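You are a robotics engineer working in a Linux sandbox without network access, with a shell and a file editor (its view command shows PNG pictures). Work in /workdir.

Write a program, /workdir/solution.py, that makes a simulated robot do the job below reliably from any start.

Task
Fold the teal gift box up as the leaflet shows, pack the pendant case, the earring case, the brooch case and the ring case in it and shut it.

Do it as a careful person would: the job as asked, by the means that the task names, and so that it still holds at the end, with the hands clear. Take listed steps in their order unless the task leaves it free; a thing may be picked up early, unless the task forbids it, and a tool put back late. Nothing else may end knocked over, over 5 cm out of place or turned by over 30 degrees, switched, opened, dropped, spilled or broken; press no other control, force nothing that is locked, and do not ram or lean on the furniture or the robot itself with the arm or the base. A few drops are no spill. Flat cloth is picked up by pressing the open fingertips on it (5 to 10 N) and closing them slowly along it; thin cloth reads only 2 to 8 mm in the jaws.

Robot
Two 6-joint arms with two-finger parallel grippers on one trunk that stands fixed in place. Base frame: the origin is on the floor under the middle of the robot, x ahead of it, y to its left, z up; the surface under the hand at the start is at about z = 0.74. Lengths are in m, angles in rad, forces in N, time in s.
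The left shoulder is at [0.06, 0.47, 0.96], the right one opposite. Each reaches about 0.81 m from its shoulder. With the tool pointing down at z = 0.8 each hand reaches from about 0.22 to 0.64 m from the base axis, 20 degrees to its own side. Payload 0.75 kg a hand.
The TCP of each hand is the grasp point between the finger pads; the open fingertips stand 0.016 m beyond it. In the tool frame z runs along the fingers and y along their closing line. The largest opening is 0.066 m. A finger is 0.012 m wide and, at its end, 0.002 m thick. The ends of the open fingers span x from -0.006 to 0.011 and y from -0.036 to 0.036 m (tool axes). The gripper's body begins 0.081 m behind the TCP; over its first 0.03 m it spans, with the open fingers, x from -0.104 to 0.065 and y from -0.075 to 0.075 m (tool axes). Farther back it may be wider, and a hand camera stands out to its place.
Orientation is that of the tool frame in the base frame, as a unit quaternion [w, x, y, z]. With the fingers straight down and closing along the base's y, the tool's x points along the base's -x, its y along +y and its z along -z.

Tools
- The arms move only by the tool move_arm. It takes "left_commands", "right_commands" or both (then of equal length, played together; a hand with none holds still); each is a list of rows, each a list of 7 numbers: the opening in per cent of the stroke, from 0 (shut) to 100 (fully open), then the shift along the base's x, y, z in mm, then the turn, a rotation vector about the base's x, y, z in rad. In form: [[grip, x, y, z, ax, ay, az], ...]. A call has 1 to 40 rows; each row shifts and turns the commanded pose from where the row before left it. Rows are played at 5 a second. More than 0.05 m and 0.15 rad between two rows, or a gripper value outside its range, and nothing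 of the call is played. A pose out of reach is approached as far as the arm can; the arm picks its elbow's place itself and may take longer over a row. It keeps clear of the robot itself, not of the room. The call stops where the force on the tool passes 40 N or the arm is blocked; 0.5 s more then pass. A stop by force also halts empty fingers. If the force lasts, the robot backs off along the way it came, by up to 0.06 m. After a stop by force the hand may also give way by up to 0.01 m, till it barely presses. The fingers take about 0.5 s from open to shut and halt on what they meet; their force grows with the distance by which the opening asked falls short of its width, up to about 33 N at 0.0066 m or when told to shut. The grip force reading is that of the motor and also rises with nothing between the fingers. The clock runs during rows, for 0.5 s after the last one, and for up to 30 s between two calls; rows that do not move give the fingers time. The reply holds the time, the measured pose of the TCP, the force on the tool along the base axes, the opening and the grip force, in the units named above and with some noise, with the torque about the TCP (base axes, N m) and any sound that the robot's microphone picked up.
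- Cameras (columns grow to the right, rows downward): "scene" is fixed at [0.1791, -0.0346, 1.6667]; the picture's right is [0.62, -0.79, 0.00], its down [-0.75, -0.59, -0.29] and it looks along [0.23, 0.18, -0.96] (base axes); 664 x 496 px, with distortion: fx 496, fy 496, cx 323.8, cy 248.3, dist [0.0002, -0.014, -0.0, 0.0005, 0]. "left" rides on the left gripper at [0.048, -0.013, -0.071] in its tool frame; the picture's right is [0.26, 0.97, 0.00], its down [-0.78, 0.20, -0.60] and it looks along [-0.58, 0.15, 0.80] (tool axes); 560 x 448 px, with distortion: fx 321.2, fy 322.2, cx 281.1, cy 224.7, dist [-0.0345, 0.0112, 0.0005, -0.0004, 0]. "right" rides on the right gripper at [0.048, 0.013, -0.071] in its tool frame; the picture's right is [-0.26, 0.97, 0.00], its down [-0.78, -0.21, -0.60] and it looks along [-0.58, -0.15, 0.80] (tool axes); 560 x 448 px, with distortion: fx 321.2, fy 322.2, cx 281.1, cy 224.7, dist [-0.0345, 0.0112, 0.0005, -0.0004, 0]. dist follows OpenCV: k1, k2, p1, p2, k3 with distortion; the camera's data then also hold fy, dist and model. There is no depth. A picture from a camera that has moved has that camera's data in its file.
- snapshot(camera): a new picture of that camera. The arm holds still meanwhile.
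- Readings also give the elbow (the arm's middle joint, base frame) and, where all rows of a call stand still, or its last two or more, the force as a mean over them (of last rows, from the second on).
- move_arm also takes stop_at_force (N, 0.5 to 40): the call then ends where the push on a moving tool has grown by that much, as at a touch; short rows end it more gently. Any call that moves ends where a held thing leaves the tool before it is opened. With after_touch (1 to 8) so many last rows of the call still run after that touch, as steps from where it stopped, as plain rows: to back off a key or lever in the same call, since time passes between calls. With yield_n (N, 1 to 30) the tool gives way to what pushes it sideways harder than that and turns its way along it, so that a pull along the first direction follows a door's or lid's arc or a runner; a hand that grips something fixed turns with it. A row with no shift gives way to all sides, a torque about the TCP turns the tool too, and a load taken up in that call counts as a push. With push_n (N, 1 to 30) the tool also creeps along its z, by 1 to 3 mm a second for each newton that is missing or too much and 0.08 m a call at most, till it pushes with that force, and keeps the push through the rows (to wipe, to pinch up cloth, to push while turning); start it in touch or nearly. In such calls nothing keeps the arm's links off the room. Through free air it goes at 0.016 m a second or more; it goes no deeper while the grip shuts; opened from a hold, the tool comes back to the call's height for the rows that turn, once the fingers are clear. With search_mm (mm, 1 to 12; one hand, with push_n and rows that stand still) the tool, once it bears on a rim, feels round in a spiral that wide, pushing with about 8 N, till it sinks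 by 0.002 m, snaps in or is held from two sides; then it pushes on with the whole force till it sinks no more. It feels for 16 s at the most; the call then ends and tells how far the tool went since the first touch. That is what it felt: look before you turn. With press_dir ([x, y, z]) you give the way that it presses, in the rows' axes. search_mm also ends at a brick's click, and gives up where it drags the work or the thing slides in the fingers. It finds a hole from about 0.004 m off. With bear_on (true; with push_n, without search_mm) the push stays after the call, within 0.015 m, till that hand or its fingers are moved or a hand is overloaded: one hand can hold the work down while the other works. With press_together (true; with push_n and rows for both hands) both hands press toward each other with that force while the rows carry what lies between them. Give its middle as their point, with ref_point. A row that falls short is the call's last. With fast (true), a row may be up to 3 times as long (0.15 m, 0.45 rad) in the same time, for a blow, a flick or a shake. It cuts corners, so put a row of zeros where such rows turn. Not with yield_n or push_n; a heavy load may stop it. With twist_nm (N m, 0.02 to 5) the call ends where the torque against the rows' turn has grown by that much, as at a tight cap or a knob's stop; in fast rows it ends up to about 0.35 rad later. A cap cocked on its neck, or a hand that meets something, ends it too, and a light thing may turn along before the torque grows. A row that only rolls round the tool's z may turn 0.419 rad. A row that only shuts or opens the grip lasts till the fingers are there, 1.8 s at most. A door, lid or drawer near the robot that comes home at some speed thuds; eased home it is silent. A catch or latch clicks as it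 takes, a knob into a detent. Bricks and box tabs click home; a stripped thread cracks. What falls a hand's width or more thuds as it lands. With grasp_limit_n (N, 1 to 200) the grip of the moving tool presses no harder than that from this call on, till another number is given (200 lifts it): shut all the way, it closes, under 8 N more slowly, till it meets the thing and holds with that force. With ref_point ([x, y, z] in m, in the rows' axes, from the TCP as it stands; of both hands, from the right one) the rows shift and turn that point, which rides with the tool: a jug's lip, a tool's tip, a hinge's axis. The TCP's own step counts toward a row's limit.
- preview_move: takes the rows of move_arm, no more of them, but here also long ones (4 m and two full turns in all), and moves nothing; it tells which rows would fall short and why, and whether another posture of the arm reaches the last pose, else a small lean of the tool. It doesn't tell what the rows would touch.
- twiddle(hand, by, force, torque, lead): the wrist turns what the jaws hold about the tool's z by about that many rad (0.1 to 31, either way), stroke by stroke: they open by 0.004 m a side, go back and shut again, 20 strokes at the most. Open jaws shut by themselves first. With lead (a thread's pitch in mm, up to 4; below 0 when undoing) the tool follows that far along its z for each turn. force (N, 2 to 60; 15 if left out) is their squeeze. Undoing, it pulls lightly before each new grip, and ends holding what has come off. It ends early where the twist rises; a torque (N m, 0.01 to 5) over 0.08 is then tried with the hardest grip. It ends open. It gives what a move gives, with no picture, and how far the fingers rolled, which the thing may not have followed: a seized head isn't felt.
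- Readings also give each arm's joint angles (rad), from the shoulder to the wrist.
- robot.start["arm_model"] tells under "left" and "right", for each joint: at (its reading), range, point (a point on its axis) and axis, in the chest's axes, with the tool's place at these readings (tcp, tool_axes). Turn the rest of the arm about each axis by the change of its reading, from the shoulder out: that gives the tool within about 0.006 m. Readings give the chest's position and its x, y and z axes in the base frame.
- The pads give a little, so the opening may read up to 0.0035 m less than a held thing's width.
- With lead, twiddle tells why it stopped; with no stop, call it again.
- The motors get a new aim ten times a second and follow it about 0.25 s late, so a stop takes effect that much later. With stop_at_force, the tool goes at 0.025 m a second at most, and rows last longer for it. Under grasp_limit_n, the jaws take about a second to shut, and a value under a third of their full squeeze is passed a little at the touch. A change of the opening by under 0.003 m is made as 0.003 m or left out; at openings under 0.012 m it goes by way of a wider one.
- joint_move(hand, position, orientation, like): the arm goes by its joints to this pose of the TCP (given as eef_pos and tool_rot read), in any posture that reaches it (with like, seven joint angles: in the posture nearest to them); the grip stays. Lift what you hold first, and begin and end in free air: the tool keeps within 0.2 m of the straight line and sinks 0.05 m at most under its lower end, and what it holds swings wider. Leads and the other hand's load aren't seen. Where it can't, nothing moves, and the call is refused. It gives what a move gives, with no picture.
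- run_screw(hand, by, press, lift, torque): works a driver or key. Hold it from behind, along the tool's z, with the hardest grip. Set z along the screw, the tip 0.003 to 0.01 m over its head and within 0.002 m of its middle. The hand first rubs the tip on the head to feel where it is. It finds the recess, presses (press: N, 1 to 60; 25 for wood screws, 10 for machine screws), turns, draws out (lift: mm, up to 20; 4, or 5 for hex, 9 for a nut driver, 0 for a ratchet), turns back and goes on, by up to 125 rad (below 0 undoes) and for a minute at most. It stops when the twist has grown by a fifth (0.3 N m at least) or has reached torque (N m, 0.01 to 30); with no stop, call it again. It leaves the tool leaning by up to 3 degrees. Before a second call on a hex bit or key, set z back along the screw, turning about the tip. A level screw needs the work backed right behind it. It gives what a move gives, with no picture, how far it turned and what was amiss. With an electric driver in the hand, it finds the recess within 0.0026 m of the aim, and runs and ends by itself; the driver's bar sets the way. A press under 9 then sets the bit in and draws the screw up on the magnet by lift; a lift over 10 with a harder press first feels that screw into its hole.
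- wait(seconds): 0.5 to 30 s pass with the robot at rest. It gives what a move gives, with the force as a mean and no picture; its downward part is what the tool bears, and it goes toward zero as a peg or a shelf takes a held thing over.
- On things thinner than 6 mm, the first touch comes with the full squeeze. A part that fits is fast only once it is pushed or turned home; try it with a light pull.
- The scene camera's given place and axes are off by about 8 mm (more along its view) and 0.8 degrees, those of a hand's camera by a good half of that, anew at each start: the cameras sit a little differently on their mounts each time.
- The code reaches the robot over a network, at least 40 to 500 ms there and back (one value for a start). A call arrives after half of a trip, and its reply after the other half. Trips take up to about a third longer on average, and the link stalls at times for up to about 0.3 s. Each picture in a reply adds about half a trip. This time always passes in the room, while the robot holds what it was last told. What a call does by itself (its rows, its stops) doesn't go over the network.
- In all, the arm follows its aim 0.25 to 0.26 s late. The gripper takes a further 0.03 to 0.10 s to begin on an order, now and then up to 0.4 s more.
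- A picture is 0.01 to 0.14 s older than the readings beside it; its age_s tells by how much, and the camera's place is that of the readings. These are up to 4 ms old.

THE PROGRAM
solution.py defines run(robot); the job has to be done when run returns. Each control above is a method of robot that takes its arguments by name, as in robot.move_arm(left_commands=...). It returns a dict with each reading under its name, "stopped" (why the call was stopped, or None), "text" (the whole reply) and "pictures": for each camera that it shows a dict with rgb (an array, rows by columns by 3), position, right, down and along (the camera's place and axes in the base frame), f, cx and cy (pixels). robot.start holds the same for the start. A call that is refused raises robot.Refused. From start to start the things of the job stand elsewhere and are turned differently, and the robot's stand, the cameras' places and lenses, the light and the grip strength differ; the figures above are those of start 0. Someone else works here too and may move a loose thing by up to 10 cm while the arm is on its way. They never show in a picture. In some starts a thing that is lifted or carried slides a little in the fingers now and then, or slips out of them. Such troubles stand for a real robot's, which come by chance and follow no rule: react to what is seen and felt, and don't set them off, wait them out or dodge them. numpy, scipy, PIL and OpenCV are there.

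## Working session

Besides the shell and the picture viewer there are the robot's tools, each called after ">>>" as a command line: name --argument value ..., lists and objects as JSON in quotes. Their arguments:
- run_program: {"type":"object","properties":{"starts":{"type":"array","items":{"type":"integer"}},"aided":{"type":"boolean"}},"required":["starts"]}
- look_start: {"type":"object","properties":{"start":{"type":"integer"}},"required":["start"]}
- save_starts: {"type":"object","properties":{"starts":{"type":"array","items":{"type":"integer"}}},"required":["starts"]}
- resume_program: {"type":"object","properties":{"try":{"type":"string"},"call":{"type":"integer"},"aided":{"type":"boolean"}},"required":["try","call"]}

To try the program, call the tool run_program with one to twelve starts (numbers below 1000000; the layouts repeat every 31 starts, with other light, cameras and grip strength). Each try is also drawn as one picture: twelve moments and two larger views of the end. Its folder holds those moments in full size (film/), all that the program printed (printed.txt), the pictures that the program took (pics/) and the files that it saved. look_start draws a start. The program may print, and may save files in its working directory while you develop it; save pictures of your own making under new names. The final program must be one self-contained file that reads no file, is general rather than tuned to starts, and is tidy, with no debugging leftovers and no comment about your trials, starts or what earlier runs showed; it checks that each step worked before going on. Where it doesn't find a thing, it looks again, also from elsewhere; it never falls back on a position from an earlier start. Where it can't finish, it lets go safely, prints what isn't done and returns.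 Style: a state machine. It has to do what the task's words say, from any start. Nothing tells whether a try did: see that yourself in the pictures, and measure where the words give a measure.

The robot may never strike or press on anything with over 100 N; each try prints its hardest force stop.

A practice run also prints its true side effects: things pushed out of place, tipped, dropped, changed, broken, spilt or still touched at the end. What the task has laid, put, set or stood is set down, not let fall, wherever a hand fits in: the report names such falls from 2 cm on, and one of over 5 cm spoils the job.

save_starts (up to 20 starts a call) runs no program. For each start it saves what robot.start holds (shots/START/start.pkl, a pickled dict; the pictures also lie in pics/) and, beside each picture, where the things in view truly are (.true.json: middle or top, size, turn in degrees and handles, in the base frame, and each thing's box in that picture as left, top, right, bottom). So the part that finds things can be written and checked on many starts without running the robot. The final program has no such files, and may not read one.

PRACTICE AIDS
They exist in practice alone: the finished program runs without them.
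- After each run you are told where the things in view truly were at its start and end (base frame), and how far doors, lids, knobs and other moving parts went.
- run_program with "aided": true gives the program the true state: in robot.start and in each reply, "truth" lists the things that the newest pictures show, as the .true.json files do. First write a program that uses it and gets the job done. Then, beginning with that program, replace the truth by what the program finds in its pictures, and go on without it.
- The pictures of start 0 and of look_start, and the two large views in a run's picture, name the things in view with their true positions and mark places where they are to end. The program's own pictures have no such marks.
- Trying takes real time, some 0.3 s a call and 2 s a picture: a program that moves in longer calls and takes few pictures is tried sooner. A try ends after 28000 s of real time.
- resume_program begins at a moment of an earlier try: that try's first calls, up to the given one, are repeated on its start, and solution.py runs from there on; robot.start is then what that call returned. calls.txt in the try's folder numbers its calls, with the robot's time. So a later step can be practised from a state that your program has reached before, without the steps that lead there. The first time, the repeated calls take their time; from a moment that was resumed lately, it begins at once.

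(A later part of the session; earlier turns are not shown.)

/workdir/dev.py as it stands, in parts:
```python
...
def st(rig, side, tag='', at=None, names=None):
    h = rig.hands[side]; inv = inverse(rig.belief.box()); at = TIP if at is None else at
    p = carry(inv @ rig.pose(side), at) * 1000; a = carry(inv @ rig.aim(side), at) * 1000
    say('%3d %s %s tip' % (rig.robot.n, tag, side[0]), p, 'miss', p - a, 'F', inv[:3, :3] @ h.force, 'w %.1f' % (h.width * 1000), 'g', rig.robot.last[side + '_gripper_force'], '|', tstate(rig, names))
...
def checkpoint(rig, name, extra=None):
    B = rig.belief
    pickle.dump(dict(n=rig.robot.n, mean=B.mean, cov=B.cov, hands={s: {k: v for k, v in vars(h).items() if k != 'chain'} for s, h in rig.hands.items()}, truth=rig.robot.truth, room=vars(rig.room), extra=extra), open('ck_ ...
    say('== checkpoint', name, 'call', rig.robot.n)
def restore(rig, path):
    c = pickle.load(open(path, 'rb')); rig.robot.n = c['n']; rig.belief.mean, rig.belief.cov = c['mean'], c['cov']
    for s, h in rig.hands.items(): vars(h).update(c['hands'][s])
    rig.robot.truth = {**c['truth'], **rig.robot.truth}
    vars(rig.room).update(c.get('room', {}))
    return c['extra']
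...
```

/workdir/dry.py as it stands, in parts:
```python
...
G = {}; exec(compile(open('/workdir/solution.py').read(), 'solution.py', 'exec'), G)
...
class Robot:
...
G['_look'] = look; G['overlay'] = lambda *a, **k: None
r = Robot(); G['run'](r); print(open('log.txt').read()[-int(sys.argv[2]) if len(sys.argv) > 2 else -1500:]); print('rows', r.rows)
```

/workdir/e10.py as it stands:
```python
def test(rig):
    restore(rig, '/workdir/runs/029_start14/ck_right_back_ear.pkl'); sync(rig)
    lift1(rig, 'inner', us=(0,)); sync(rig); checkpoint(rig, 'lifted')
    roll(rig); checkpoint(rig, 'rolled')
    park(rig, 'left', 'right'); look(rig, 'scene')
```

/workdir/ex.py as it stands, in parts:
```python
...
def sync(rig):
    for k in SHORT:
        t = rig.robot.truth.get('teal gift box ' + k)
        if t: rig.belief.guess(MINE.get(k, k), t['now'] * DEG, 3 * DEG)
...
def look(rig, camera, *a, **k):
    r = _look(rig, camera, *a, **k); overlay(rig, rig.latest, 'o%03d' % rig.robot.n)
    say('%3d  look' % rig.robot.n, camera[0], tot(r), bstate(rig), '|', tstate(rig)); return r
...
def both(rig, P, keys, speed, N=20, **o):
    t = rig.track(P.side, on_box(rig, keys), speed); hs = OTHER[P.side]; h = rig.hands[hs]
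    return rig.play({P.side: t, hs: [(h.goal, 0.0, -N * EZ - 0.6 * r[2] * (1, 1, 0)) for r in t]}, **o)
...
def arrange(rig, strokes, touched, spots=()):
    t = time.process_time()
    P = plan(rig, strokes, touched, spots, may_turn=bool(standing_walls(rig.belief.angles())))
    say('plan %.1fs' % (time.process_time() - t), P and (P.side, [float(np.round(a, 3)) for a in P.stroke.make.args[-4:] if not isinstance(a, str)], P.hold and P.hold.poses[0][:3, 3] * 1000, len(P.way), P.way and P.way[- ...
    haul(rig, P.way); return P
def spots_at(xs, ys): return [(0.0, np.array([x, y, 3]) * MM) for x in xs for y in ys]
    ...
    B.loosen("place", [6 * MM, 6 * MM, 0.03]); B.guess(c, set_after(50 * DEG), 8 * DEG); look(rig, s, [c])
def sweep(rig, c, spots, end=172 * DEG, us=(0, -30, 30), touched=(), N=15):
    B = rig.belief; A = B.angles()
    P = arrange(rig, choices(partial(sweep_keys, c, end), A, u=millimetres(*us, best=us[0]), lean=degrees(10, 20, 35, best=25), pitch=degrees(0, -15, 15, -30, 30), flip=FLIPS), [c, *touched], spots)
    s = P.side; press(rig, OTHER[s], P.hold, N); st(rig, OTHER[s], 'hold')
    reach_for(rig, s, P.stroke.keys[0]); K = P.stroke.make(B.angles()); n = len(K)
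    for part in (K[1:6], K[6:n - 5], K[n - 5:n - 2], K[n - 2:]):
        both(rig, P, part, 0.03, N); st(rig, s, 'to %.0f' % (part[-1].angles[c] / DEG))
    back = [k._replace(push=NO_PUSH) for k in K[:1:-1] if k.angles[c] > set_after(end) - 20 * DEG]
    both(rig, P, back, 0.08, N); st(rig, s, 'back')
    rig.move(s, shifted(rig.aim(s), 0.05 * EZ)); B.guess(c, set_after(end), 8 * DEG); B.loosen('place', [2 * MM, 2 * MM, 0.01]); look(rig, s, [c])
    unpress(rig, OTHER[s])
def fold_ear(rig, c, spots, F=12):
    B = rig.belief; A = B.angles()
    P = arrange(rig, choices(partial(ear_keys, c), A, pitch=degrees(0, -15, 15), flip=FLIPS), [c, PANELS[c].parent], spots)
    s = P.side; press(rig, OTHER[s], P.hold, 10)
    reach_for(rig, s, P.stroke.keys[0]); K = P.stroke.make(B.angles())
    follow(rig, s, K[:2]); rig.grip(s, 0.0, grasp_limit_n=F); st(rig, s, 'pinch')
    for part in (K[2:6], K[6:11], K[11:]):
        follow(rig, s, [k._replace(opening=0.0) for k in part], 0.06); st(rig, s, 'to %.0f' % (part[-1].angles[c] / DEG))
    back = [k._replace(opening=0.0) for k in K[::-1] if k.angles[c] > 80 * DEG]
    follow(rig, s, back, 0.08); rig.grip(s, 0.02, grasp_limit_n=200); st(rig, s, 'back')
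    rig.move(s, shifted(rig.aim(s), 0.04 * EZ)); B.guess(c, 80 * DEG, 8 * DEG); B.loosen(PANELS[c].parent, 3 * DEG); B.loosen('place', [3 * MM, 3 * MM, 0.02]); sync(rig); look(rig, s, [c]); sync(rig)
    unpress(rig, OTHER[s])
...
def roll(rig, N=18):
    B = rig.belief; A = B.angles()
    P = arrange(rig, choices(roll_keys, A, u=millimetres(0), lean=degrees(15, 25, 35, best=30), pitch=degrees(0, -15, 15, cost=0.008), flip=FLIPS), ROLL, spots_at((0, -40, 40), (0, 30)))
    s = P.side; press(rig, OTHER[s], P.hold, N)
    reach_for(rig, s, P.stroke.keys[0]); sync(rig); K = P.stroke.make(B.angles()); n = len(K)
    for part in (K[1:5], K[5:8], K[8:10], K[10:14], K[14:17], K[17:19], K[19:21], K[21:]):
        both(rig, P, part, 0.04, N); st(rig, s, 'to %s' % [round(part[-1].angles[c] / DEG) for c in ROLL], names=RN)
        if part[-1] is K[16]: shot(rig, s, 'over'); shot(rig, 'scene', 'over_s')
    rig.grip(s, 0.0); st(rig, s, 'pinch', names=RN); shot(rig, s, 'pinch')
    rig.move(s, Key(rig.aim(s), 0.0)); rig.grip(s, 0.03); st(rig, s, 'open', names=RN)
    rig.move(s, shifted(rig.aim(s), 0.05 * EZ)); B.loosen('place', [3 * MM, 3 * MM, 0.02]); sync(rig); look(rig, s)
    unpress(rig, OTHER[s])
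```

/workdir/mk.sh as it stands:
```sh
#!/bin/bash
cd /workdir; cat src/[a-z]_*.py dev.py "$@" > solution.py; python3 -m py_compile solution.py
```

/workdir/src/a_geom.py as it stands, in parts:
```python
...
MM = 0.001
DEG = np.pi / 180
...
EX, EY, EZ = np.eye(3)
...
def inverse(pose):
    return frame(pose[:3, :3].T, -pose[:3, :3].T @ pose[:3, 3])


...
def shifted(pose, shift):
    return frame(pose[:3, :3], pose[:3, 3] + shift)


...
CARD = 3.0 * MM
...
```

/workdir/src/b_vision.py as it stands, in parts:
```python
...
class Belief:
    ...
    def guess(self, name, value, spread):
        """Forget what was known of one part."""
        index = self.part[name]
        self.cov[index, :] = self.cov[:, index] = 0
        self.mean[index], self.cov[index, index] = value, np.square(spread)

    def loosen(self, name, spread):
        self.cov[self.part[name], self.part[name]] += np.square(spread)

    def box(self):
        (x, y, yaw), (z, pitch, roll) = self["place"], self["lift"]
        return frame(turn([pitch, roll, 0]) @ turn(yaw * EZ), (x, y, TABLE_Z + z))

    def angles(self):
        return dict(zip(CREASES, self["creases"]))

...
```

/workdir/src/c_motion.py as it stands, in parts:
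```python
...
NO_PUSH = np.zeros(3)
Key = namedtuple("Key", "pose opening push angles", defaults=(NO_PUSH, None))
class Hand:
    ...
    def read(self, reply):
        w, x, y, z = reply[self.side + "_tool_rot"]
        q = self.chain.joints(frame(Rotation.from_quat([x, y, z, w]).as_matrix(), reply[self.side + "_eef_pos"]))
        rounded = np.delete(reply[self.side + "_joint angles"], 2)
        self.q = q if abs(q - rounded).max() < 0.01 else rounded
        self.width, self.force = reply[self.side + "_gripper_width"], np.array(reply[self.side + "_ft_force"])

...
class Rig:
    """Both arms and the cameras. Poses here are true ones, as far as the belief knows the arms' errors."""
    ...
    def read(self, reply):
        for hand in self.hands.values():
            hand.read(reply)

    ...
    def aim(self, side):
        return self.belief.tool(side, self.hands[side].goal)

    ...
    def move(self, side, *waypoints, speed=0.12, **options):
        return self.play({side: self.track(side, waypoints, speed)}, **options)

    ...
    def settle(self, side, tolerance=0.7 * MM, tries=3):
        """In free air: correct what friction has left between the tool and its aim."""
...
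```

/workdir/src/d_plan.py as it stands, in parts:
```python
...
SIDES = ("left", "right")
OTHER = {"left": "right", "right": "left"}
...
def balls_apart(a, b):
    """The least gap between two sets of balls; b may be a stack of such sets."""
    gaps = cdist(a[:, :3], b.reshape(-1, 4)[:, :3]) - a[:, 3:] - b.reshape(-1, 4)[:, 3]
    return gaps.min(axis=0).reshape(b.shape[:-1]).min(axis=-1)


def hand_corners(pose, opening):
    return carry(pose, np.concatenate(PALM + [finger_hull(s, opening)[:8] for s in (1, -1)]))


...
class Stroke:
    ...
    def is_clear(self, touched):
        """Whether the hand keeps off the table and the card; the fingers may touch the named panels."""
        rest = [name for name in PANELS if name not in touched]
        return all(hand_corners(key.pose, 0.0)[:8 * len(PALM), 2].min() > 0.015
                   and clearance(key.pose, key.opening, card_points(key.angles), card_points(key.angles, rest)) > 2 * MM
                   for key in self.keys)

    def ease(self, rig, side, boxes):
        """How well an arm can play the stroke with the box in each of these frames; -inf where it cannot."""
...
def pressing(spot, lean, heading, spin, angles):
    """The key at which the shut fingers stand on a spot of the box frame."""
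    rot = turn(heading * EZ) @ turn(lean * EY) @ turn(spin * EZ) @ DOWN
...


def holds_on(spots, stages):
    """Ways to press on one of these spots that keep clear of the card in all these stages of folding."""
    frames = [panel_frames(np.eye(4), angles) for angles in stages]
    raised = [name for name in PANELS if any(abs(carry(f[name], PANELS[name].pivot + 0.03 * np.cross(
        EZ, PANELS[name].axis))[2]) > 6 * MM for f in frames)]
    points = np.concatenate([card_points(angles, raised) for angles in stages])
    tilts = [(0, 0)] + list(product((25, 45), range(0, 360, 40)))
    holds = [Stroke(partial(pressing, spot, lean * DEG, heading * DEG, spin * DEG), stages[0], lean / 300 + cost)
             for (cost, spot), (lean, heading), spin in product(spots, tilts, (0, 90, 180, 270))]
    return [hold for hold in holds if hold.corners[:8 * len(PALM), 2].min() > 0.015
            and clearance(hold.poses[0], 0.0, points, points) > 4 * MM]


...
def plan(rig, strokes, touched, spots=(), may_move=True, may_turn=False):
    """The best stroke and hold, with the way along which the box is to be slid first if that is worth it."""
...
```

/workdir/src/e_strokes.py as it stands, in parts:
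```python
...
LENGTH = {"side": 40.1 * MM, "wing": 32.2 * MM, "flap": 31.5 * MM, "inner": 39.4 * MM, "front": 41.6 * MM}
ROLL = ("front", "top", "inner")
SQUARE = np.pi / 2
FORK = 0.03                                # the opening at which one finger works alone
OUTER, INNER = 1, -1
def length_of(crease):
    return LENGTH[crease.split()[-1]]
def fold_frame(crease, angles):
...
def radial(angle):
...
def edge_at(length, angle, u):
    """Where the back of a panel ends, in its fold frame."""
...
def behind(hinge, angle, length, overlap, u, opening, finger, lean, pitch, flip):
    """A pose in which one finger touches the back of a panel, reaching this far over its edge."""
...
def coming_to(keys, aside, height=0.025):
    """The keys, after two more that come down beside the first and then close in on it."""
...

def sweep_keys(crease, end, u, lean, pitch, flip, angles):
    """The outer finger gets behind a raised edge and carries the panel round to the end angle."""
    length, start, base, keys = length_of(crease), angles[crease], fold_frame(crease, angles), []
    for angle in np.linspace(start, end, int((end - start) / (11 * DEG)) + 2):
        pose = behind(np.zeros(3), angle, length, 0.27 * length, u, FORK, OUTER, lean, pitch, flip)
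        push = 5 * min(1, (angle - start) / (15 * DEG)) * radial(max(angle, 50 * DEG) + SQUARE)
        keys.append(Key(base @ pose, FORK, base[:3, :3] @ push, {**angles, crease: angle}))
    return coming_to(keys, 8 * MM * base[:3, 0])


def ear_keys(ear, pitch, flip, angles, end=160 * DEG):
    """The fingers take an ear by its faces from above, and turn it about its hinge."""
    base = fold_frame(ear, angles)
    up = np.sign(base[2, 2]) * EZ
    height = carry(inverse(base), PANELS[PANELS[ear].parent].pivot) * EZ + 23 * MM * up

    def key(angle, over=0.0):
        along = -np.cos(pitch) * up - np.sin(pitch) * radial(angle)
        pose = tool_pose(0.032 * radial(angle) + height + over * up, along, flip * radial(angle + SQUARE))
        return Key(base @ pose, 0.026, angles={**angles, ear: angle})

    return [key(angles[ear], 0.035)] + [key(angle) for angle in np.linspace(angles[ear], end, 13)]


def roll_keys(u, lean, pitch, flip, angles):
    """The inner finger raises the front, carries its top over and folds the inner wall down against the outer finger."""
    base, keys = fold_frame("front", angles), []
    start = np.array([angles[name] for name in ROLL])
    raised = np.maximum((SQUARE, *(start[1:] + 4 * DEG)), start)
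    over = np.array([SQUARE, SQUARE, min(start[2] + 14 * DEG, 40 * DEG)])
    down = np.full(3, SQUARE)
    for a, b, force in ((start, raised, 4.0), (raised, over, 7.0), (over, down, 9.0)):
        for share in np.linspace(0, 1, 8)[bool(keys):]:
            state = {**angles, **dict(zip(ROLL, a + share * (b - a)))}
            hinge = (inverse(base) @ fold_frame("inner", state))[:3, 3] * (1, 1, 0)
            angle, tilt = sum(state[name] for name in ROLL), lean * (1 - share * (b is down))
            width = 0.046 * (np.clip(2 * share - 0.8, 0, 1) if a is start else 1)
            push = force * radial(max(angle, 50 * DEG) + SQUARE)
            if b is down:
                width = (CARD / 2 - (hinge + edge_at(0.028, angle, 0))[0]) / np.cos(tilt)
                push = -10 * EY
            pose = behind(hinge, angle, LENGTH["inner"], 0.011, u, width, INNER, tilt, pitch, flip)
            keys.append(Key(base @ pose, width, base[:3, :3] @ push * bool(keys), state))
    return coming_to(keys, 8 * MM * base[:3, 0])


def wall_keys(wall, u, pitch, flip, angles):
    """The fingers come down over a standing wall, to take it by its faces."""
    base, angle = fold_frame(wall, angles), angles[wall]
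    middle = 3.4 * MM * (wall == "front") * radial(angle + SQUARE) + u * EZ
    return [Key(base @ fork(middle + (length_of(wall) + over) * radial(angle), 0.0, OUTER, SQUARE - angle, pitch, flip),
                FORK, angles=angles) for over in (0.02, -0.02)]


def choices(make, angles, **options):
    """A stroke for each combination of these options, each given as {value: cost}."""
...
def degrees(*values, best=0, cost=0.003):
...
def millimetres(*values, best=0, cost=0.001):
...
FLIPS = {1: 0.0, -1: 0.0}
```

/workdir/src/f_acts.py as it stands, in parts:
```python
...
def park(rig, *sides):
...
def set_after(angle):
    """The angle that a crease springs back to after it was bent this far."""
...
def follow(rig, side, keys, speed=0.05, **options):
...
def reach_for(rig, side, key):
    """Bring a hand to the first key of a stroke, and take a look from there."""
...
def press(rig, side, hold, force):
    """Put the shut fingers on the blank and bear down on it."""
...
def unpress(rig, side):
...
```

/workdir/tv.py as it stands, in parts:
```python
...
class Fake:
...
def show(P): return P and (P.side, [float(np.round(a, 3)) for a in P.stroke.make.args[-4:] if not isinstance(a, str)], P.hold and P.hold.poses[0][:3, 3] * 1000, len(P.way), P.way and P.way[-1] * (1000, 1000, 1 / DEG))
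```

```bash
cd /workdir; cat >> t12.py <<'E'
print('----')
for name,A2 in (('lifted',A),('flat',{**A,'front':0,'top':0,'inner':0})):
    S=choices(roll_keys, A2, u=millimetres(0), lean=degrees(15, 25, 35, best=30), pitch=degrees(0, -15, 15, cost=0.008), flip=FLIPS)
    ok=[s for s in S if s.is_clear(ROLL)]; print(name,len(ok))
    H=holds_on(spots_at((0,-40,40),(0,30)),[k.angles for k in ok[0].keys]); print('holds',len(H))
    fit=np.array([balls_apart(s.balls,np.array([h.balls for h in H]))>0.012 for s in ok]); print(fit.sum(1))
    for side in SIDES: print(side,[round(float(s.ease(rig,side,B.box()[None])[0]),2) for s in ok])
    t=time.time(); print(show(plan(rig,S,ROLL,spots_at((0,-40,40),(0,30)),may_turn=True)),time.time()-t)
E
python3 t12.py | sed -n '/----/,$p'
```

```text
----
lifted 18
holds 74
[0 0 0 0 0 0 0 0 0 0 0 0 0 0 0 0 0 0]
left [-inf, -inf, -inf, -inf, -inf, -inf, -inf, -inf, -inf, -inf, -inf, -inf, -inf, -inf, -inf, -inf, -inf, -inf]
right [-inf, -inf, -inf, -inf, -inf, -inf, -inf, -inf, -inf, -inf, -inf, -inf, -inf, -inf, -inf, -inf, -inf, -inf]
None 0.5490412712097168
flat 18
holds 67
[0 0 0 0 0 0 0 0 0 0 0 0 0 0 0 0 0 0]
left [-inf, -inf, -inf, -inf, -inf, -inf, -inf, -inf, -inf, -inf, -inf, -inf, -inf, -inf, -inf, -inf, -inf, -inf]
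right [-inf, -inf, -inf, -inf, -inf, -inf, -inf, -inf, -inf, -inf, -inf, -inf, -inf, -inf, -inf, -inf, -inf, -inf]
None 0.46668076515197754
```

```bash
cd /workdir; cat > t12.py <<'E'
exec(open('tv.py').read())
c=pickle.load(open('runs/029_start14/ck_right_back_ear.pkl','rb'))
rig=Rig(Fake(14)); B=rig.belief; B.mean,B.cov=c['mean'],c['cov']; vars(rig.room).update(c['room'])
for k,v in dict(front=2,top=12,inner=12).items(): B.guess(k,v*DEG,0.01)
A=B.angles()
S=choices(roll_keys, A, u=millimetres(0), lean=degrees(15, 25, 35, best=30), pitch=degrees(0, -15, 15, cost=0.008), flip=FLIPS)
for y in (30,40,50):
    H=holds_on(spots_at((0,-25,25),(y,)),[k.angles for k in S[0].keys]); print('holds',len(H))
    d=np.array([balls_apart(s.balls,np.array([h.balls for h in H])) for s in S]); print((d.max(1)*1000).round(), (d>0.012).sum(1))
    t=time.time(); print(show(plan(rig,S,ROLL,spots_at((0,-25,25),(y,)),may_turn=True)),time.time()-t)
E
python3 t12.py
```

```text
holds 59
[-5. -5. -2.  1.  6.  1. -5. -5. -2.  1.  6.  1. -5. -5. -2.  1.  6.  1.] [0 0 0 0 0 0 0 0 0 0 0 0 0 0 0 0 0 0]
None 0.4519362449645996
holds 55
[ 6.  7. 16. 20. 14.  9.  6.  7. 16. 20. 14.  9.  6.  7. 16. 20. 14.  9.] [0 0 1 1 2 0 0 0 1 1 2 0 0 0 1 1 2 0]
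('right', [0.0, 0.262, 0.262, 1.0], array([ 0.86, 44.87, 20.68]), 9, array([427.71,  78.48,  -6.94])) 0.3677966594696045
holds 56
[15. 17. 24. 28. 22. 18. 15. 17. 24. 28. 22. 18. 15. 17. 24. 28. 22. 18.] [2 3 3 5 4 3 2 3 3 5 4 3 2 3 3 5 4 3]
('right', [0.0, 0.262, -0.262, -1.0], array([-23.98,  55.77,  17.92]), 4, array([412.71,  93.48, -56.94])) 0.36975526809692383
```

```bash
cd /workdir; cat > t13.py <<'E'
exec(open('tv.py').read())
for lean in (25,30,35,40,45,50):
    print(lean,[round(1000*hand_corners(pressing(np.array([0,0,CARD]),lean*DEG,0,s*DEG,{})[0].pose,0)[:32,2].min()) for s in range(0,360,30)])
E
python3 t13.py
```

```text
25 [46, 47, 50, 53, 53, 48, 50, 48, 53, 53, 50, 47]
30 [34, 35, 40, 44, 43, 40, 42, 40, 43, 44, 40, 35]
35 [21, 23, 30, 34, 33, 32, 34, 32, 33, 34, 30, 23]
40 [9, 11, 20, 24, 23, 23, 26, 23, 23, 24, 20, 11]
45 [-3, -1, 9, 14, 13, 15, 18, 15, 13, 14, 9, -1]
50 [-16, -13, -1, 4, 3, 6, 9, 6, 3, 4, -1, -13]
```

```bash
cd /workdir; sed -i 's/product((25, 45), range(0, 360, 40))/product((20, 40), range(0, 360, 30))/' src/d_plan.py; python3 t12.py
```

```text
holds 98
[-3. -5. -3. -0.  9.  5. -3. -5. -3. -0.  9.  5. -3. -5. -3. -0.  9.  5.] [0 0 0 0 0 0 0 0 0 0 0 0 0 0 0 0 0 0]
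None 0.5307722091674805
holds 80
[ 4.  5. 12. 16. 12.  9.  4.  5. 12. 16. 12.  9.  4.  5. 12. 16. 12.  9.] [0 0 0 1 1 0 0 0 0 1 1 0 0 0 0 1 1 0]
('right', [0.0, 0.262, 0.262, 1.0], array([ 9.  , 48.75, 16.54]), 9, array([427.71,  78.48,  -6.94])) 0.4417729377746582
holds 85
[16. 15. 21. 24. 26. 22. 16. 15. 21. 24. 26. 22. 16. 15. 21. 24. 26. 22.] [5 5 7 8 7 6 5 5 7 8 7 6 5 5 7 8 7 6]
('right', [0.0, 0.262, -0.262, -1.0], array([-3.51, 58.08, 16.54]), 4, array([412.71,  93.48, -56.94])) 0.43628954887390137
```

```bash
cd /workdir; cat >> t12.py <<'E'
H=holds_on(spots_at((0,),(40,)),[k.angles for k in S[0].keys]); s=S[6]
for h in H:
    g=cdist(s.balls[:,:3],h.balls[:,:3])-s.balls[:,3:]-h.balls[:,3]; i,j=np.unravel_index(g.argmin(),g.shape)
    print(np.round(np.array(h.make.args[1:])/DEG),round(g.min()*1000),divmod(i,13),j,(s.balls[i]*1000).round(),(h.balls[j]*1000).round())
E
python3 t12.py | tail -32 | sort -t']' -k2 -n | tail -12
```

```text
[ 20. 150.  90.] -30 (np.int64(6), np.int64(0)) 2 [ -4. -13. 121.  40.] [ 11.  35. 122.  40.]
[20. 90.  0.] -28 (np.int64(6), np.int64(0)) 6 [ -4. -13. 121.  40.] [ -0.  29. 111.  32.]
[ 20.  30. 180.] -27 (np.int64(6), np.int64(0)) 5 [ -4. -13. 121.  40.] [-34.  20. 148.  40.]
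[ 20. 150. 180.] -27 (np.int64(6), np.int64(0)) 0 [ -4. -13. 121.  40.] [-50.  11. 108.  40.]
[20. 60.  0.] -27 (np.int64(6), np.int64(0)) 6 [ -4. -13. 121.  40.] [ -5.  31. 111.  32.]
[ 20. 120.   0.] -26 (np.int64(6), np.int64(0)) 6 [ -4. -13. 121.  40.] [  5.  31. 111.  32.]
[20. 30.  0.] -23 (np.int64(6), np.int64(0)) 6 [ -4. -13. 121.  40.] [ -9.  35. 111.  32.]
[ 20. 150.   0.] -21 (np.int64(6), np.int64(0)) 6 [ -4. -13. 121.  40.] [  9.  35. 111.  32.]
[ 40.  90. 180.] -7 (np.int64(6), np.int64(0)) 5 [ -4. -13. 121.  40.] [ -0.  52. 153.  40.]
[ 40. 120. 270.] 3 (np.int64(6), np.int64(0)) 0 [ -4. -13. 121.  40.] [ -7.  70. 119.  40.]
[40. 90. 90.] 3 (np.int64(6), np.int64(0)) 2 [ -4. -13. 121.  40.] [  1.  70. 119.  40.]
[ 40.  90. 270.] 4 (np.int64(6), np.int64(0)) 0 [ -4. -13. 121.  40.] [  9.  70. 119.  40.]
```

```bash
cd /workdir; sed -i 's/ROLL, spots_at((0, -40, 40), (0, 30)))/ROLL, spots_at((0, -25, 25), (48,)))/' ex.py; ./mk.sh ex.py e10.py; python3 dry.py 14 100000 | grep -E "plan|Error|File|rows"
```

```text
plan 0.2s ('left', [0.0, 0.0, -1.0], None, 2, array([397.7,  93.5, -76.9]))
plan 0.4s ('right', [0.0, 0.262, -0.262, -1.0], array([-3.5, 56.1, 16.5]), 3, array([427.7,  78.5, -56.9]))
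rows 305
```

>>> resume_program --try "029_start14" --call 159 --aided true

```text
start 14: the program ran to its end; ended at 507 s after 47 calls; force stops 0; side effects: none; picture: runs/030_start14/film.png
truly, at the start (base frame, m): teal gift box middle [0.374, 0.113, 0.741], turned -55.0 degrees; pendant case middle [0.412, -0.235, 0.752], turned 6.0 degrees; teal gift box inside top [0.376, 0.114, 0.743], turned -55.0 degrees; earring case middle [0.494, -0.232, 0.752], turned -4.0 degrees; brooch case middle [0.409, -0.155, 0.752], turned -1.0 degrees; ring case middle [0.491, -0.152, 0.752], turned 10.0 degrees; order tray middle [0.451, -0.193, 0.744], turned 2.0 degrees; polishing cloth middle [0.458, -0.447, 0.756], its own corners [[0.374, -0.413, 0.741], [0.354, -0.495, 0.742], [0.524, -0.445, 0.741], [0.495, -0.322, 0.741]], 32% lying open; teal gift box front wall middle [0.303, 0.063, 0.741], turned to -0.0 degrees (shut 90.0, open 0.0); teal gift box wall top middle [0.284, 0.05, 0.741], turned to -0.0 degrees (shut 90.0, open 0.0); teal gift box inner wall middle [0.265, 0.037, 0.741], turned to 0.0 degrees (shut 90.0, open 0.0); teal gift box left front ear middle [0.241, 0.15, 0.741], turned to -0.0 degrees (shut 90.0, open 0.0); teal gift box left side middle [0.313, 0.2, 0.741], turned to 0.0 degrees (shut 90.0, open 0.0); teal gift box right front ear middle [0.363, -0.025, 0.741], turned to -0.0 degrees (shut 90.0, open 0.0); teal gift box right side middle [0.435, 0.026, 0.741], turned to 0.0 degrees (shut 90.0, open 0.0); teal gift box back wall middle [0.445, 0.163, 0.741], turned to -0.0 degrees (shut 90.0, open 0.0)
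truly, at the end (base frame, m): teal gift box middle [0.414, 0.095, 0.742], turned -57.0 degrees; pendant case middle [0.412, -0.235, 0.752], turned 6.0 degrees; teal gift box inside top [0.415, 0.096, 0.743], turned -57.0 degrees; earring case middle [0.494, -0.232, 0.752], turned -4.0 degrees; brooch case middle [0.409, -0.155, 0.752], turned -1.0 degrees; ring case middle [0.491, -0.152, 0.752], turned 10.0 degrees; folded work t-shirt middle [0.422, 0.541, 0.769], turned -89.0 degrees; polishing cloth middle [0.458, -0.447, 0.756], its own corners [[0.374, -0.413, 0.741], [0.354, -0.495, 0.742], [0.524, -0.445, 0.741], [0.495, -0.322, 0.741]], 32% lying open; folded work t-shirt middle [0.428, 0.533, 0.749], turned -91.0 degrees; teal gift box left lid wing middle [0.506, 0.268, 0.742], turned to 0.1 degrees (shut 90.0, open 0.0); teal gift box left side middle [0.365, 0.171, 0.761], turned to 78.9 degrees (shut 90.0, open 0.0); teal gift box left back ear middle [0.433, 0.188, 0.765], turned to 80.9 degrees (shut 90.0, open 0.0); order tray middle [0.451, -0.193, 0.744], turned 2.0 degrees; teal gift box left front ear middle [0.322, 0.115, 0.766], turned to 81.8 degrees (shut 90.0, open 0.0); teal gift box back wall middle [0.487, 0.142, 0.742], turned to 0.0 degrees (shut 90.0, open 0.0); teal gift box lid middle [0.556, 0.186, 0.742], turned to -0.0 degrees (shut 90.0, open 0.0)
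truly, parts that move: teal gift box front wall turns from 90 (shut) to 0 (open) degrees: -0 at the start, -0.1 to 0.5 on the way, 0 at the end; teal gift box wall top turns from 90 (shut) to 0 (open) degrees: -0 at the start, -0 to 30.3 on the way, 10.1 at the end; teal gift box inner wall turns from 90 (shut) to 0 (open) degrees: 0 at the start, -1 to 13.5 on the way, -1 at the end; teal gift box left front ear turns from 90 (shut) to 0 (open) degrees: -0 at the start, -12.1 to 153.5 on the way, 81.8 at the end; teal gift box left side turns from 90 (shut) to 0 (open) degrees: 0 at the start, 0 to 82 on the way, 78.9 at the end; teal gift box right front ear turns from 90 (shut) to 0 (open) degrees: -0 at the start, -10.4 to 152.5 on the way, 79.7 at the end; teal gift box right side turns from 90 (shut) to 0 (open) degrees: 0 at the start, 0 to 79.9 on the way, 76.8 at the end; teal gift box back wall turns from 90 (shut) to 0 (open) degrees: -0 at the start, -0.2 to 0.3 on the way, 0 at the end
```

```bash
cd /workdir; ./L 220
```

```text
/workdir/runs/030_start14/
plan 0.2s ('left', [0.0, 0.0, -1.0], None, 2, array([397.7,  93.5, -76.9]))
162  look l 76/79 367 64 y-96.0 | box 368 67 742 y-96 t0 Ls 80 Rs 77? LF 82 RF 80 LB 81 RB 81
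168  look l 77/79 397 94 y-77.5 | box 396 96 742 y-77 t0 Ls 79 Rs 77? LF 82 RF 80 LB 81 RB 81
170  look l 75/96 397 94 y-77.4 | box 396 96 742 y-77 t0 Ls 79 Rs 77 LF 82 RF 80 LB 81 RB 81
172 shut l tip [  -0.3 -122.9    0.9] miss [-0.3  0.3 -0.9] F [-5.9 -3.8 21.2] w 58.5 g 9.6 | box 396 96 742 y-77 t0 Ls 79 Rs 77 LF 82 RF 80 LB 81 RB 81 top 1
173 up l tip [  -0.5 -120.3   16.4] miss [-0.5 -3.8 -0.6] F [-5.7 -5.  17.8] w 48.7 g 7.6 | box 396 96 742 y-77 t0 Ls 79 Rs 77 LF 82 RF 80 LB 81 RB 81 top 30 in 14
175  look l 62/73 400 93 y-77.2 | box 400 95 742 y-77 t0 Ls 79 Rs 77 LF 82 RF 80 LB 81 RB 81 top 10 in -1
== checkpoint lifted call 175
plan 0.4s ('right', [0.0, 0.262, -0.262, -1.0], array([-3.5, 56.1, 16.5]), 2, array([415.3,  93.3, -57.2]))
177  look l 76/77 400 93 y-77.3 | box 400 95 742 y-77 t0 Ls 79 Rs 77? LF 82 RF 80 LB 81 RB 81 top 10 in -1
183  look l 78/80 413 94 y-57.8 | box 412 96 741 y-57 t0 Ls 79 Rs 77? LF 82 RF 80 LB 81 RB 81 top 10 in -1
187  look r 35/36 413 92 y-58.0 | box 413 95 741 y-57 t0 Ls 79 Rs 77 LF 82? RF 80 LB 81 RB 81 top 10 in -1
188 to [26, 11, 0] r tip [   1.4 -140.8   39.5] miss [1.4 3.3 3.5] F [ 1.1 -1.6 -3.7] w 0.0 g 23.7 | box 413 95 741 y-57 t0 Ls 79 Rs 77 LF 82 RF 80 fr 0 top 10 in -1
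189 to [64, 13, 2] r tip [   3.6 -109.4   70.9] miss [3.6 2.9 1.7] F [ 3.7 -6.5  0.3] w 28.8 g 0.1 | box 413 95 741 y-57 t0 Ls 79 Rs 77 LF 82 RF 80 fr 0 top 10 in -1
190 to [90, 14, 3] r tip [  3.6 -80.   70.3] miss [ 3.6  2.2 -1.3] F [ 2.8 -7.4  0.4] w 44.8 g 0.0 | box 413 95 741 y-57 t0 Ls 79 Rs 77 LF 82 RF 80 fr 0 top 10 in -1
191 to [90, 57, 9] r tip [  5.3 -60.1  44.8] miss [ 5.3 -2.2 -9. ] F [ 4.5 -8.7  1.5] w 44.8 g 0.0 | box 413 95 741 y-57 t0 Ls 79 Rs 77 LF 82 RF 80 fr 0 top 10 in -1
192 to [90, 90, 13] r tip [  3.9 -58.3  22.5] miss [ 3.9 -4.2 -9.4] F [-1.5  2.1  1.7] w 44.8 g 0.0 | box 413 95 741 y-57 t0 Ls 79 Rs 77 LF 82 RF 80 fr 0 top 10 in -1
195 to [90, 90, 35] r tip [  3.3 -57.7  10.2] miss [  3.3  -5.9 -14.5] F [ 4.8 -8.9  1.8] w 31.9 g 0.1 | box 413 95 741 y-57 t0 Ls 79 Rs 77 LF 82 RF 80 fr 0 top 10 in -1
196 to [90, 90, 57] r tip [  3.5 -61.4   6.3] miss [  3.5  -5.8 -12.1] F [ 4.7 -8.8  2.6] w 24.9 g 0.1 | box 413 95 741 y-57 t0 Ls 79 Rs 77 LF 82 RF 80 fr -0 top 10 in -1
197 to [90, 90, 90] r tip [  3.9 -66.9   5.3] miss [ 3.9 -3.7 -9.2] F [ 4.1 -8.5  3.8] w 10.1 g 0.8 | box 413 95 741 y-57 t0 Ls 79 Rs 77 LF 82 RF 80 fr -0 top 10 in -1
198 pinch r tip [  4.3 -66.8   5. ] miss [ 4.3 -3.6 -9.5] F [-1.3  3.3  5.5] w 0.0 g 25.2 | box 413 95 741 y-57 t0 Ls 79 Rs 77 LF 82 RF 80 fr -0 top 10 in -1
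201 open r tip [  2.3 -62.4  11.9] miss [ 2.3  0.8 -2.6] F [ 1.3 -2.1  0.3] w 30.0 g 0.1 | box 413 95 741 y-57 t0 Ls 79 Rs 77 LF 82 RF 80 fr -0 top 10 in -1
203  look r 90/99 414 92 y-57.8 | box 413 95 741 y-57 t0 Ls 79 Rs 77 LF 82 RF 80 LB 81 RB 81 top 10 in -1
== checkpoint rolled call 204
206  look s 286/354 415 92 y-57.7 | box 414 95 742 y-57 t0 Ls 79 Rs 77? LF 82 RF 80? LB 81 RB 81? top 10? in -1?
```

```bash
cd /workdir; python3 - <<'E'
s=open('src/e_strokes.py').read()
a=s.index('def sweep_keys'); b=s.index('def ear_keys')
s=s[:a]+'''def last_hinge(creases, angles):
    """The hinge of the last of some panels in a row and its angle, in the fold frame of the first."""
    hinge = (inverse(fold_frame(creases[0], angles)) @ fold_frame(creases[-1], angles))[:3, 3] * (1, 1, 0)
    return hinge, sum(angles[name] for name in creases)


def sweep_keys(creases, end, u, lean, pitch, flip, angles):
    """The outer finger gets behind the raised edge of a row of panels and carries the first round to the end angle."""
    length, start, base, keys = length_of(creases[-1]), angles[creases[0]], fold_frame(creases[0], angles), []
    for turned in np.linspace(0, end - start, int((end - start) / (11 * DEG)) + 2):
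        load = min(1, turned / (15 * DEG))
        state = {**angles, creases[0]: start + turned, **{name: angles[name] + 7 * DEG * load for name in creases[1:]}}
        hinge, angle = last_hinge(creases, state)
        pose = behind(hinge, angle, length, 0.27 * length, u, FORK, OUTER, lean, pitch, flip)
        keys.append(Key(base @ pose, FORK, base[:3, :3] @ radial(max(angle, 50 * DEG) + SQUARE) * 5 * load, state))
    return coming_to(keys, 8 * MM * base[:3, 0])


'''+s[b:]
a=s.index('def roll_keys'); b=s.index('def wall_keys')
s=s[:a]+'''def roll_keys(u, lean, pitch, flip, angles):
    """The inner finger stands the front up, carries its top over and folds the inner wall down to the outer finger."""
    base, keys = fold_frame("front", angles), []
    start = np.array([angles[name] for name in ROLL])
    raised = np.maximum((SQUARE, *(start[1:] + 4 * DEG)), start)
    over = np.array([SQUARE, SQUARE, min(start[2] + 14 * DEG, 40 * DEG)])
    down = np.full(3, SQUARE)
    for a, b, force in ((start, raised, 4.0), (raised, over, 7.0), (over, down, 9.0)):
        for share in np.linspace(0, 1, 4 if a is start else 8)[bool(keys):]:
            state = {**angles, **dict(zip(ROLL, a + share * (b - a)))}
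            (hinge, angle), tilt = last_hinge(ROLL, state), lean * (1 - share * (b is down))
            width, push = 0.046, force * radial(max(angle, 50 * DEG) + SQUARE)
            if b is down:
                width = (CARD / 2 - (hinge + edge_at(0.028, angle, 0))[0]) / np.cos(tilt)
                push = -10 * EY
            pose = behind(hinge, angle, LENGTH["inner"], 0.012, u, width, INNER, tilt, pitch, flip)
            keys.append(Key(base @ pose, width, base[:3, :3] @ push * bool(keys), state))
    return coming_to(keys, 12 * MM * base[:3, 0])


'''+s[b:]
open('src/e_strokes.py','w').write(s)
s=open('ex.py').read()
a=s.index('def sweep('); b=s.index('def fold_ear')
s=s[:a]+'''def sweep(rig, cs, spots, end=172 * DEG, us=(0, -30, 30), touched=(), N=15):
    B = rig.belief; A = B.angles(); c = cs[0]
    P = arrange(rig, choices(partial(sweep_keys, cs, end), A, u=millimetres(*us, best=us[0]), lean=degrees(22, 32, best=28), pitch=degrees(0, -15, 15, -30, 30, cost=0.006), flip=FLIPS), [*cs, *touched], spots)
    s = P.side; press(rig, OTHER[s], P.hold, N); st(rig, OTHER[s], 'hold')
    reach_for(rig, s, P.stroke.keys[0]); sync(rig); K = P.stroke.make(B.angles()); n = len(K)
    follow(rig, s, K[1:2]); rig.settle(s); st(rig, s, 'down')
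    for part in (K[2:6], K[6:n - 3], K[n - 3:]):
        both(rig, P, part, 0.04, N); st(rig, s, 'to %.0f' % (part[-1].angles[c] / DEG))
    back = [k._replace(push=NO_PUSH) for k in K[:1:-1] if k.angles[c] > set_after(end) - 20 * DEG]
    both(rig, P, back, 0.08, N); st(rig, s, 'back')
    rig.move(s, shifted(rig.aim(s), 0.05 * EZ)); B.guess(c, set_after(end), 8 * DEG); B.loosen('place', [2 * MM, 2 * MM, 0.01]); sync(rig); look(rig, s, [c]); sync(rig)
    unpress(rig, OTHER[s])
'''+s[b:]
s=s.replace("for part in (K[1:5], K[5:8], K[8:10], K[10:14], K[14:17], K[17:19], K[19:21], K[21:]):","for part in (K[1:6], K[6:10], K[10:13], K[13:15], K[15:17], K[17:19], K[19:]):").replace("K[16]: shot","K[12]: shot")
open('ex.py','w').write(s)
open('e10.py','w').write('''def test(rig):
    restore(rig, '/workdir/runs/030_start14/ck_lifted.pkl'); sync(rig)
    sweep(rig, ROLL, spots_at((0, -25, 25), (10, 40)), end=95 * DEG, us=(0,)); checkpoint(rig, 'raised')
    if os.getcwd() == '/tmp/dry': rig.belief.guess('front', 0.85, 0.01)
    roll(rig); checkpoint(rig, 'rolled')
    park(rig, 'left', 'right'); look(rig, 'scene')
''')
s=open('dry.py').read()
s=s.replace("r = Robot(); G['run'](r)","G['sync'] = lambda rig: None\nr = Robot(); G['run'](r)")
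open('dry.py','w').write(s)
E
./mk.sh ex.py e10.py; python3 dry.py 14 100000 | grep -E "plan|Error|File|rows"
```

```text
plan 0.8s ('right', [0.0, 0.559, 0.0, 1.0], array([-3.9, 42.3, 18.4]), 3, array([445.3, 108.3, -57.2]))
plan 0.6s ('right', [0.0, 0.436, 0.0, 1.0], array([28.4, 60.1, 16.5]), 3, array([400.3,  63.3, -27.2]))
rows 309
```

>>> resume_program --try "030_start14" --call 175 --aided true

```text
start 14: the program ran to its end; ended at 547 s after 54 calls; force stops 0; side effects: none; picture: runs/031_start14/film.png
truly, at the start (base frame, m): teal gift box middle [0.374, 0.113, 0.741], turned -55.0 degrees; pendant case middle [0.412, -0.235, 0.752], turned 6.0 degrees; teal gift box inside top [0.376, 0.114, 0.743], turned -55.0 degrees; earring case middle [0.494, -0.232, 0.752], turned -4.0 degrees; brooch case middle [0.409, -0.155, 0.752], turned -1.0 degrees; ring case middle [0.491, -0.152, 0.752], turned 10.0 degrees; order tray middle [0.451, -0.193, 0.744], turned 2.0 degrees; polishing cloth middle [0.458, -0.447, 0.756], its own corners [[0.374, -0.413, 0.741], [0.354, -0.495, 0.742], [0.524, -0.445, 0.741], [0.495, -0.322, 0.741]], 32% lying open; teal gift box front wall middle [0.303, 0.063, 0.741], turned to -0.0 degrees (shut 90.0, open 0.0); teal gift box wall top middle [0.284, 0.05, 0.741], turned to -0.0 degrees (shut 90.0, open 0.0); teal gift box inner wall middle [0.265, 0.037, 0.741], turned to 0.0 degrees (shut 90.0, open 0.0); teal gift box left front ear middle [0.241, 0.15, 0.741], turned to -0.0 degrees (shut 90.0, open 0.0); teal gift box left side middle [0.313, 0.2, 0.741], turned to 0.0 degrees (shut 90.0, open 0.0); teal gift box right front ear middle [0.363, -0.025, 0.741], turned to -0.0 degrees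 (shut 90.0, open 0.0); teal gift box right side middle [0.435, 0.026, 0.741], turned to 0.0 degrees (shut 90.0, open 0.0); teal gift box back wall middle [0.445, 0.163, 0.741], turned to -0.0 degrees (shut 90.0, open 0.0)
truly, at the end (base frame, m): teal gift box middle [0.401, 0.064, 0.742], turned -27.0 degrees; pendant case middle [0.412, -0.235, 0.752], turned 6.0 degrees; teal gift box inside top [0.402, 0.066, 0.743], turned -27.0 degrees; earring case middle [0.494, -0.232, 0.752], turned -4.0 degrees; brooch case middle [0.409, -0.155, 0.752], turned -1.0 degrees; ring case middle [0.491, -0.152, 0.752], turned 10.0 degrees; polishing cloth middle [0.458, -0.447, 0.756], its own corners [[0.374, -0.413, 0.741], [0.354, -0.495, 0.742], [0.524, -0.445, 0.741], [0.495, -0.322, 0.741]], 32% lying open; folded work t-shirt middle [0.422, 0.541, 0.769], turned -89.0 degrees; folded work t-shirt middle [0.428, 0.533, 0.749], turned -91.0 degrees; teal gift box left lid wing middle [0.392, 0.26, 0.742], turned to 0.1 degrees (shut 90.0, open 0.0); teal gift box lid flap middle [0.512, 0.283, 0.742], turned to 0.0 degrees (shut 90.0, open 0.0); order tray middle [0.451, -0.193, 0.744], turned 2.0 degrees; teal gift box left back ear middle [0.372, 0.154, 0.764], turned to 80.9 degrees (shut 90.0, open 0.0); teal gift box lid middle [0.477, 0.214, 0.742], turned to -0.1 degrees (shut 90.0, open 0.0); teal gift box back wall middle [0.44, 0.141, 0.742], turned to 0.1 degrees (shut 90.0, open 0.0); teal gift box left side middle [0.322, 0.104, 0.761], turned to 82.1 degrees (shut 90.0, open 0.0)
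truly, parts that move: teal gift box front wall turns from 90 (shut) to 0 (open) degrees: -0 at the start, -0.1 to 94.1 on the way, 52.6 at the end; teal gift box wall top turns from 90 (shut) to 0 (open) degrees: -0 at the start, -0 to 58.2 on the way, 30.1 at the end; teal gift box inner wall turns from 90 (shut) to 0 (open) degrees: 0 at the start, -1 to 122.1 on the way, 68.2 at the end; teal gift box left front ear turns from 90 (shut) to 0 (open) degrees: -0 at the start, -0 to 110.1 on the way, 82 at the end; teal gift box left side turns from 90 (shut) to 0 (open) degrees: 0 at the start, 0 to 87.2 on the way, 82.1 at the end; teal gift box right front ear turns from 90 (shut) to 0 (open) degrees: -0 at the start, -0 to 110.9 on the way, 80 at the end; teal gift box right side turns from 90 (shut) to 0 (open) degrees: 0 at the start, 0 to 87.1 on the way, 77.5 at the end; teal gift box back wall turns from 90 (shut) to 0 (open) degrees: -0 at the start, -0.1 to 0.3 on the way, 0.1 at the end
```

```bash
cd /workdir; ./L 220
```

```text
/workdir/runs/031_start14/
plan 0.7s ('right', [0.0, 0.559, 0.0, 1.0], array([-3.9, 42.3, 18.4]), 3, array([445.3, 108.3, -57.2]))
177  look l 76/78 400 93 y-77.3 | box 400 95 742 y-77 t0 Ls 79 Rs 77? LF 82 RF 80 LB 81 RB 81 top 10 in -1
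183  look l 77/80 444 108 y-57.3 | box 444 110 742 y-57 t0 Ls 79 Rs 77? LF 82 RF 80 LB 81 RB 81 top 10 in -1
185 hold l tip [ 3.2 38.7  5.5] miss [-0.9  1.   0.8] F [-5.2 -2.  16.7] w 0.0 g 24.9 | box 445 108 741 y-57 t0 Ls 79 Rs 77 LF 82 RF 80 LB 81 RB 81 top 10 in -1?
187  look r 48/56 445 104 y-57.2 | box 445 108 741 y-57 t0 Ls 79 Rs 77 LF 82 RF 80 LB 81 RB 81 top 10 in -1
191 down r tip [   0.6 -142.6    9.6] miss [0.6 0.6 0.1] F [-0.4  2.5  2.8] w 29.7 g 0.1 | box 445 108 741 y-57 t0 Ls 79 Rs 77 LF 82 RF 80 LB 81 RB 81 top 10 in -1
192 to 32 r tip [  -1.3 -110.4   55.1] miss [-1.3 -1.5 -1.2] F [-2.5 -2.6 -5.4] w 30.8 g 0.9 | box 446 108 741 y-57 t0 Ls 79 Rs 77 LF 82 RF 80 LB 81 RB 81 fr 25 top 25 in 8
193 to 63 r tip [  0.5 -79.4  80.8] miss [ 0.5 -3.1  0.2] F [ 4.  -8.4  1.2] w 30.5 g 0.6 | box 446 108 741 y-57 t0 Ls 79 Rs 77 LF 82 RF 80 LB 81 RB 81 fr 58 top 23 in 7
194 to 95 r tip [  0.8 -37.8  82. ] miss [ 0.8 -2.2  0.2] F [  5.4 -10.7   2.4] w 30.5 g 0.4 | box 446 108 741 y-57 t0 Ls 78 Rs 75 LF 93 RF 94 LB 81 RB 81 fr 91 top 23 in 7
195 back r tip [   2.1 -109.3   53.9] miss [ 2.1 -0.4 -2.4] F [-4.8  7.  -3. ] w 30.2 g 0.1 | box 446 108 741 y-57 t0 Ls 78 Rs 75 LF 82 RF 80 LB 81 RB 81 fr 45 top 12 in 2
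197  look r 109/112 446 104 y-56.9 | box 446 108 741 y-57 t0 Ls 78 Rs 75 LF 82 RF 80 LB 81 RB 81 fr 45 top 12 in 2
== checkpoint raised call 198
plan 0.6s ('right', [0.0, 0.436, 0.0, -1.0], array([ 3.4, 60.1, 16.5]), 3, array([401.3,  59. , -26.9]))
201  look l 76/79 446 105 y-57.1 | box 446 108 741 y-57 t0 Ls 78 Rs 75? LF 82 RF 80 LB 81 RB 81 fr 45 top 12 in 1
207  look l 77/80 399 61 y-27.2 | box 401 64 742 y-27 t0 Ls 78 Rs 75? LF 82 RF 80 LB 81 RB 81 fr 44 top 12 in 1
211  look r FAIL 399 61 y-27.2 | box 401 64 741 y-27 t0 Ls 78 Rs 75 LF 82? RF 80 LB 81 RB 81 fr 44 top 12 in 1
212 to [90, 16, 5] r tip [  0.7 -79.6  65.2] miss [ 0.7 -1.6  0.3] F [-0.8 -8.9  1.4] w 46.2 g 0.0 | box 401 64 741 y-27 t0 Ls 78? Rs 74 LF 90 RF 91 fr 89 top 17 in 4
213 to [90, 58, 11] r tip [  0.6 -55.8  49. ] miss [0.6 0.7 2.6] F [-1.1 -6.2  6.9] w 46.8 g 2.3 | box 401 64 741 y-27 t0 Ls 78? Rs 76 LF 110 RF 108 fr 94 top 48 in 13
214 to [90, 90, 15] r tip [  0.7 -51.5  36.5] miss [ 0.7  2.3 10.4] F [ -1.4 -10.9  18.8] w 45.6 g 0.0 | box 402 64 741 y-27 t0 Ls 78? Rs 79 LF 110 RF 111 fr 94 top 42 in 45
217 to [90, 90, 37] r tip [  0.7 -48.6  37.8] miss [ 0.7  4.2 16.5] F [ -1.6 -19.1  22.9] w 35.3 g 6.6 | box 402 64 741 y-27 t0 Ls 78? Rs 80 LF 109 RF 109 fr 93 top 39 in 56
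218 to [90, 90, 58] r tip [  0.9 -50.4  37.1] miss [ 0.9  5.8 20.3] F [ -0.7 -16.3  22.1] w 31.4 g 20.6 | box 402 64 741 y-27 t0 Ls 78? Rs 81 LF 104 RF 104 fr 92 top 22 in 83
219 to [90, 90, 79] r tip [  0.7 -62.4  11.5] miss [ 0.7 -1.7 -3. ] F [ 0.4 -0.8  5.4] w 15.7 g 1.9 | box 402 65 741 y-27 t0 Ls 87 Rs 87 LF 90 RF 90 fr 90 top 52 in 121
220 to [90, 90, 90] r tip [  0.7 -63.   10.8] miss [ 0.7  0.2 -3.4] F [-0.1 -2.4  3.6] w 10.4 g 3.7 | box 402 64 741 y-27 t0 Ls 87 Rs 87 LF 90 RF 90 fr 91 top 55 in 122
221 pinch r tip [  0.7 -63.4  10.6] miss [ 0.7 -0.2 -3.6] F [ 0.1 -3.4  4.3] w 8.1 g 33.1 | box 402 64 741 y-27 t0 Ls 87 Rs 87 LF 90 RF 90 fr 91 top 58 in 122
224 open r tip [  0.6 -63.5  10.6] miss [ 0.6 -0.3 -3.6] F [-1.2  0.1  1.1] w 30.2 g 1.0 | box 402 64 741 y-27 t0 Ls 87 Rs 87 LF 89 RF 89 fr 89 top 49 in 112
226  look r 103/103 402 61 y-27.3 | box 402 64 741 y-27 t0 Ls 87? Rs 78 LF 82 RF 80 LB 81 RB 81 fr 53 top 30 in 68
== checkpoint rolled call 227
229  look s 318/372 402 61 y-27.3 | box 401 64 742 y-27 t0 Ls 82 Rs 78? LF 82? RF 80? LB 81 RB 81? fr 53? top 30? in 68?
```

```bash
cd /workdir; cat mont.py | head -20; ls runs/031_start14/; python3 - <<'E'
import cv2,numpy as np
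d='runs/031_start14/'
a=[cv2.imread(d+n) for n in ('s_over.png','s_pinch.png','o226.png')]
cv2.imwrite('v/m.png',np.hstack(a))
E
```

```text
import sys,cv2,numpy as np,os
def mont(files,out,cols=3,scale=1.0,rot=False):
    ims=[]
    for f in files:
        im=cv2.imread(f) if isinstance(f,str) else f
        if rot and isinstance(f,str) and 'scene' not in f and '/film/' not in f: im=cv2.rotate(im,cv2.ROTATE_180)
        h=int(448*scale); w=int(600*scale)
        s=min(h/im.shape[0],w/im.shape[1]); im=cv2.resize(im,None,fx=s,fy=s,interpolation=cv2.INTER_AREA if s<1 else cv2.INTER_CUBIC)
        c=np.zeros((h,w,3),np.uint8); c[:im.shape[0],:im.shape[1]]=im[:h,:w]
        if isinstance(f,str): cv2.putText(c,os.path.basename(f)[:-4],(4,16),0,0.55,(0,255,255),1)
        ims.append(c)
    while len(ims)%cols: ims.append(np.zeros_like(ims[0]))
    cv2.imwrite(out,np.vstack([np.hstack(ims[i:i+cols]) for i in range(0,len(ims),cols)]))
if __name__=='__main__':
    mont(sys.argv[4:],sys.argv[1],int(sys.argv[2]),float(sys.argv[3]))
calls.pkl
calls.txt
ck_raised.pkl
ck_rolled.pkl
film
film.png
log.txt
o177.png
o183.png
o187.png
o197.png
o201.png
o207.png
o211.png
o226.png
o229.png
pics
printed.txt
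s_over.png
s_over_s.png
s_pinch.png
solution.py
```

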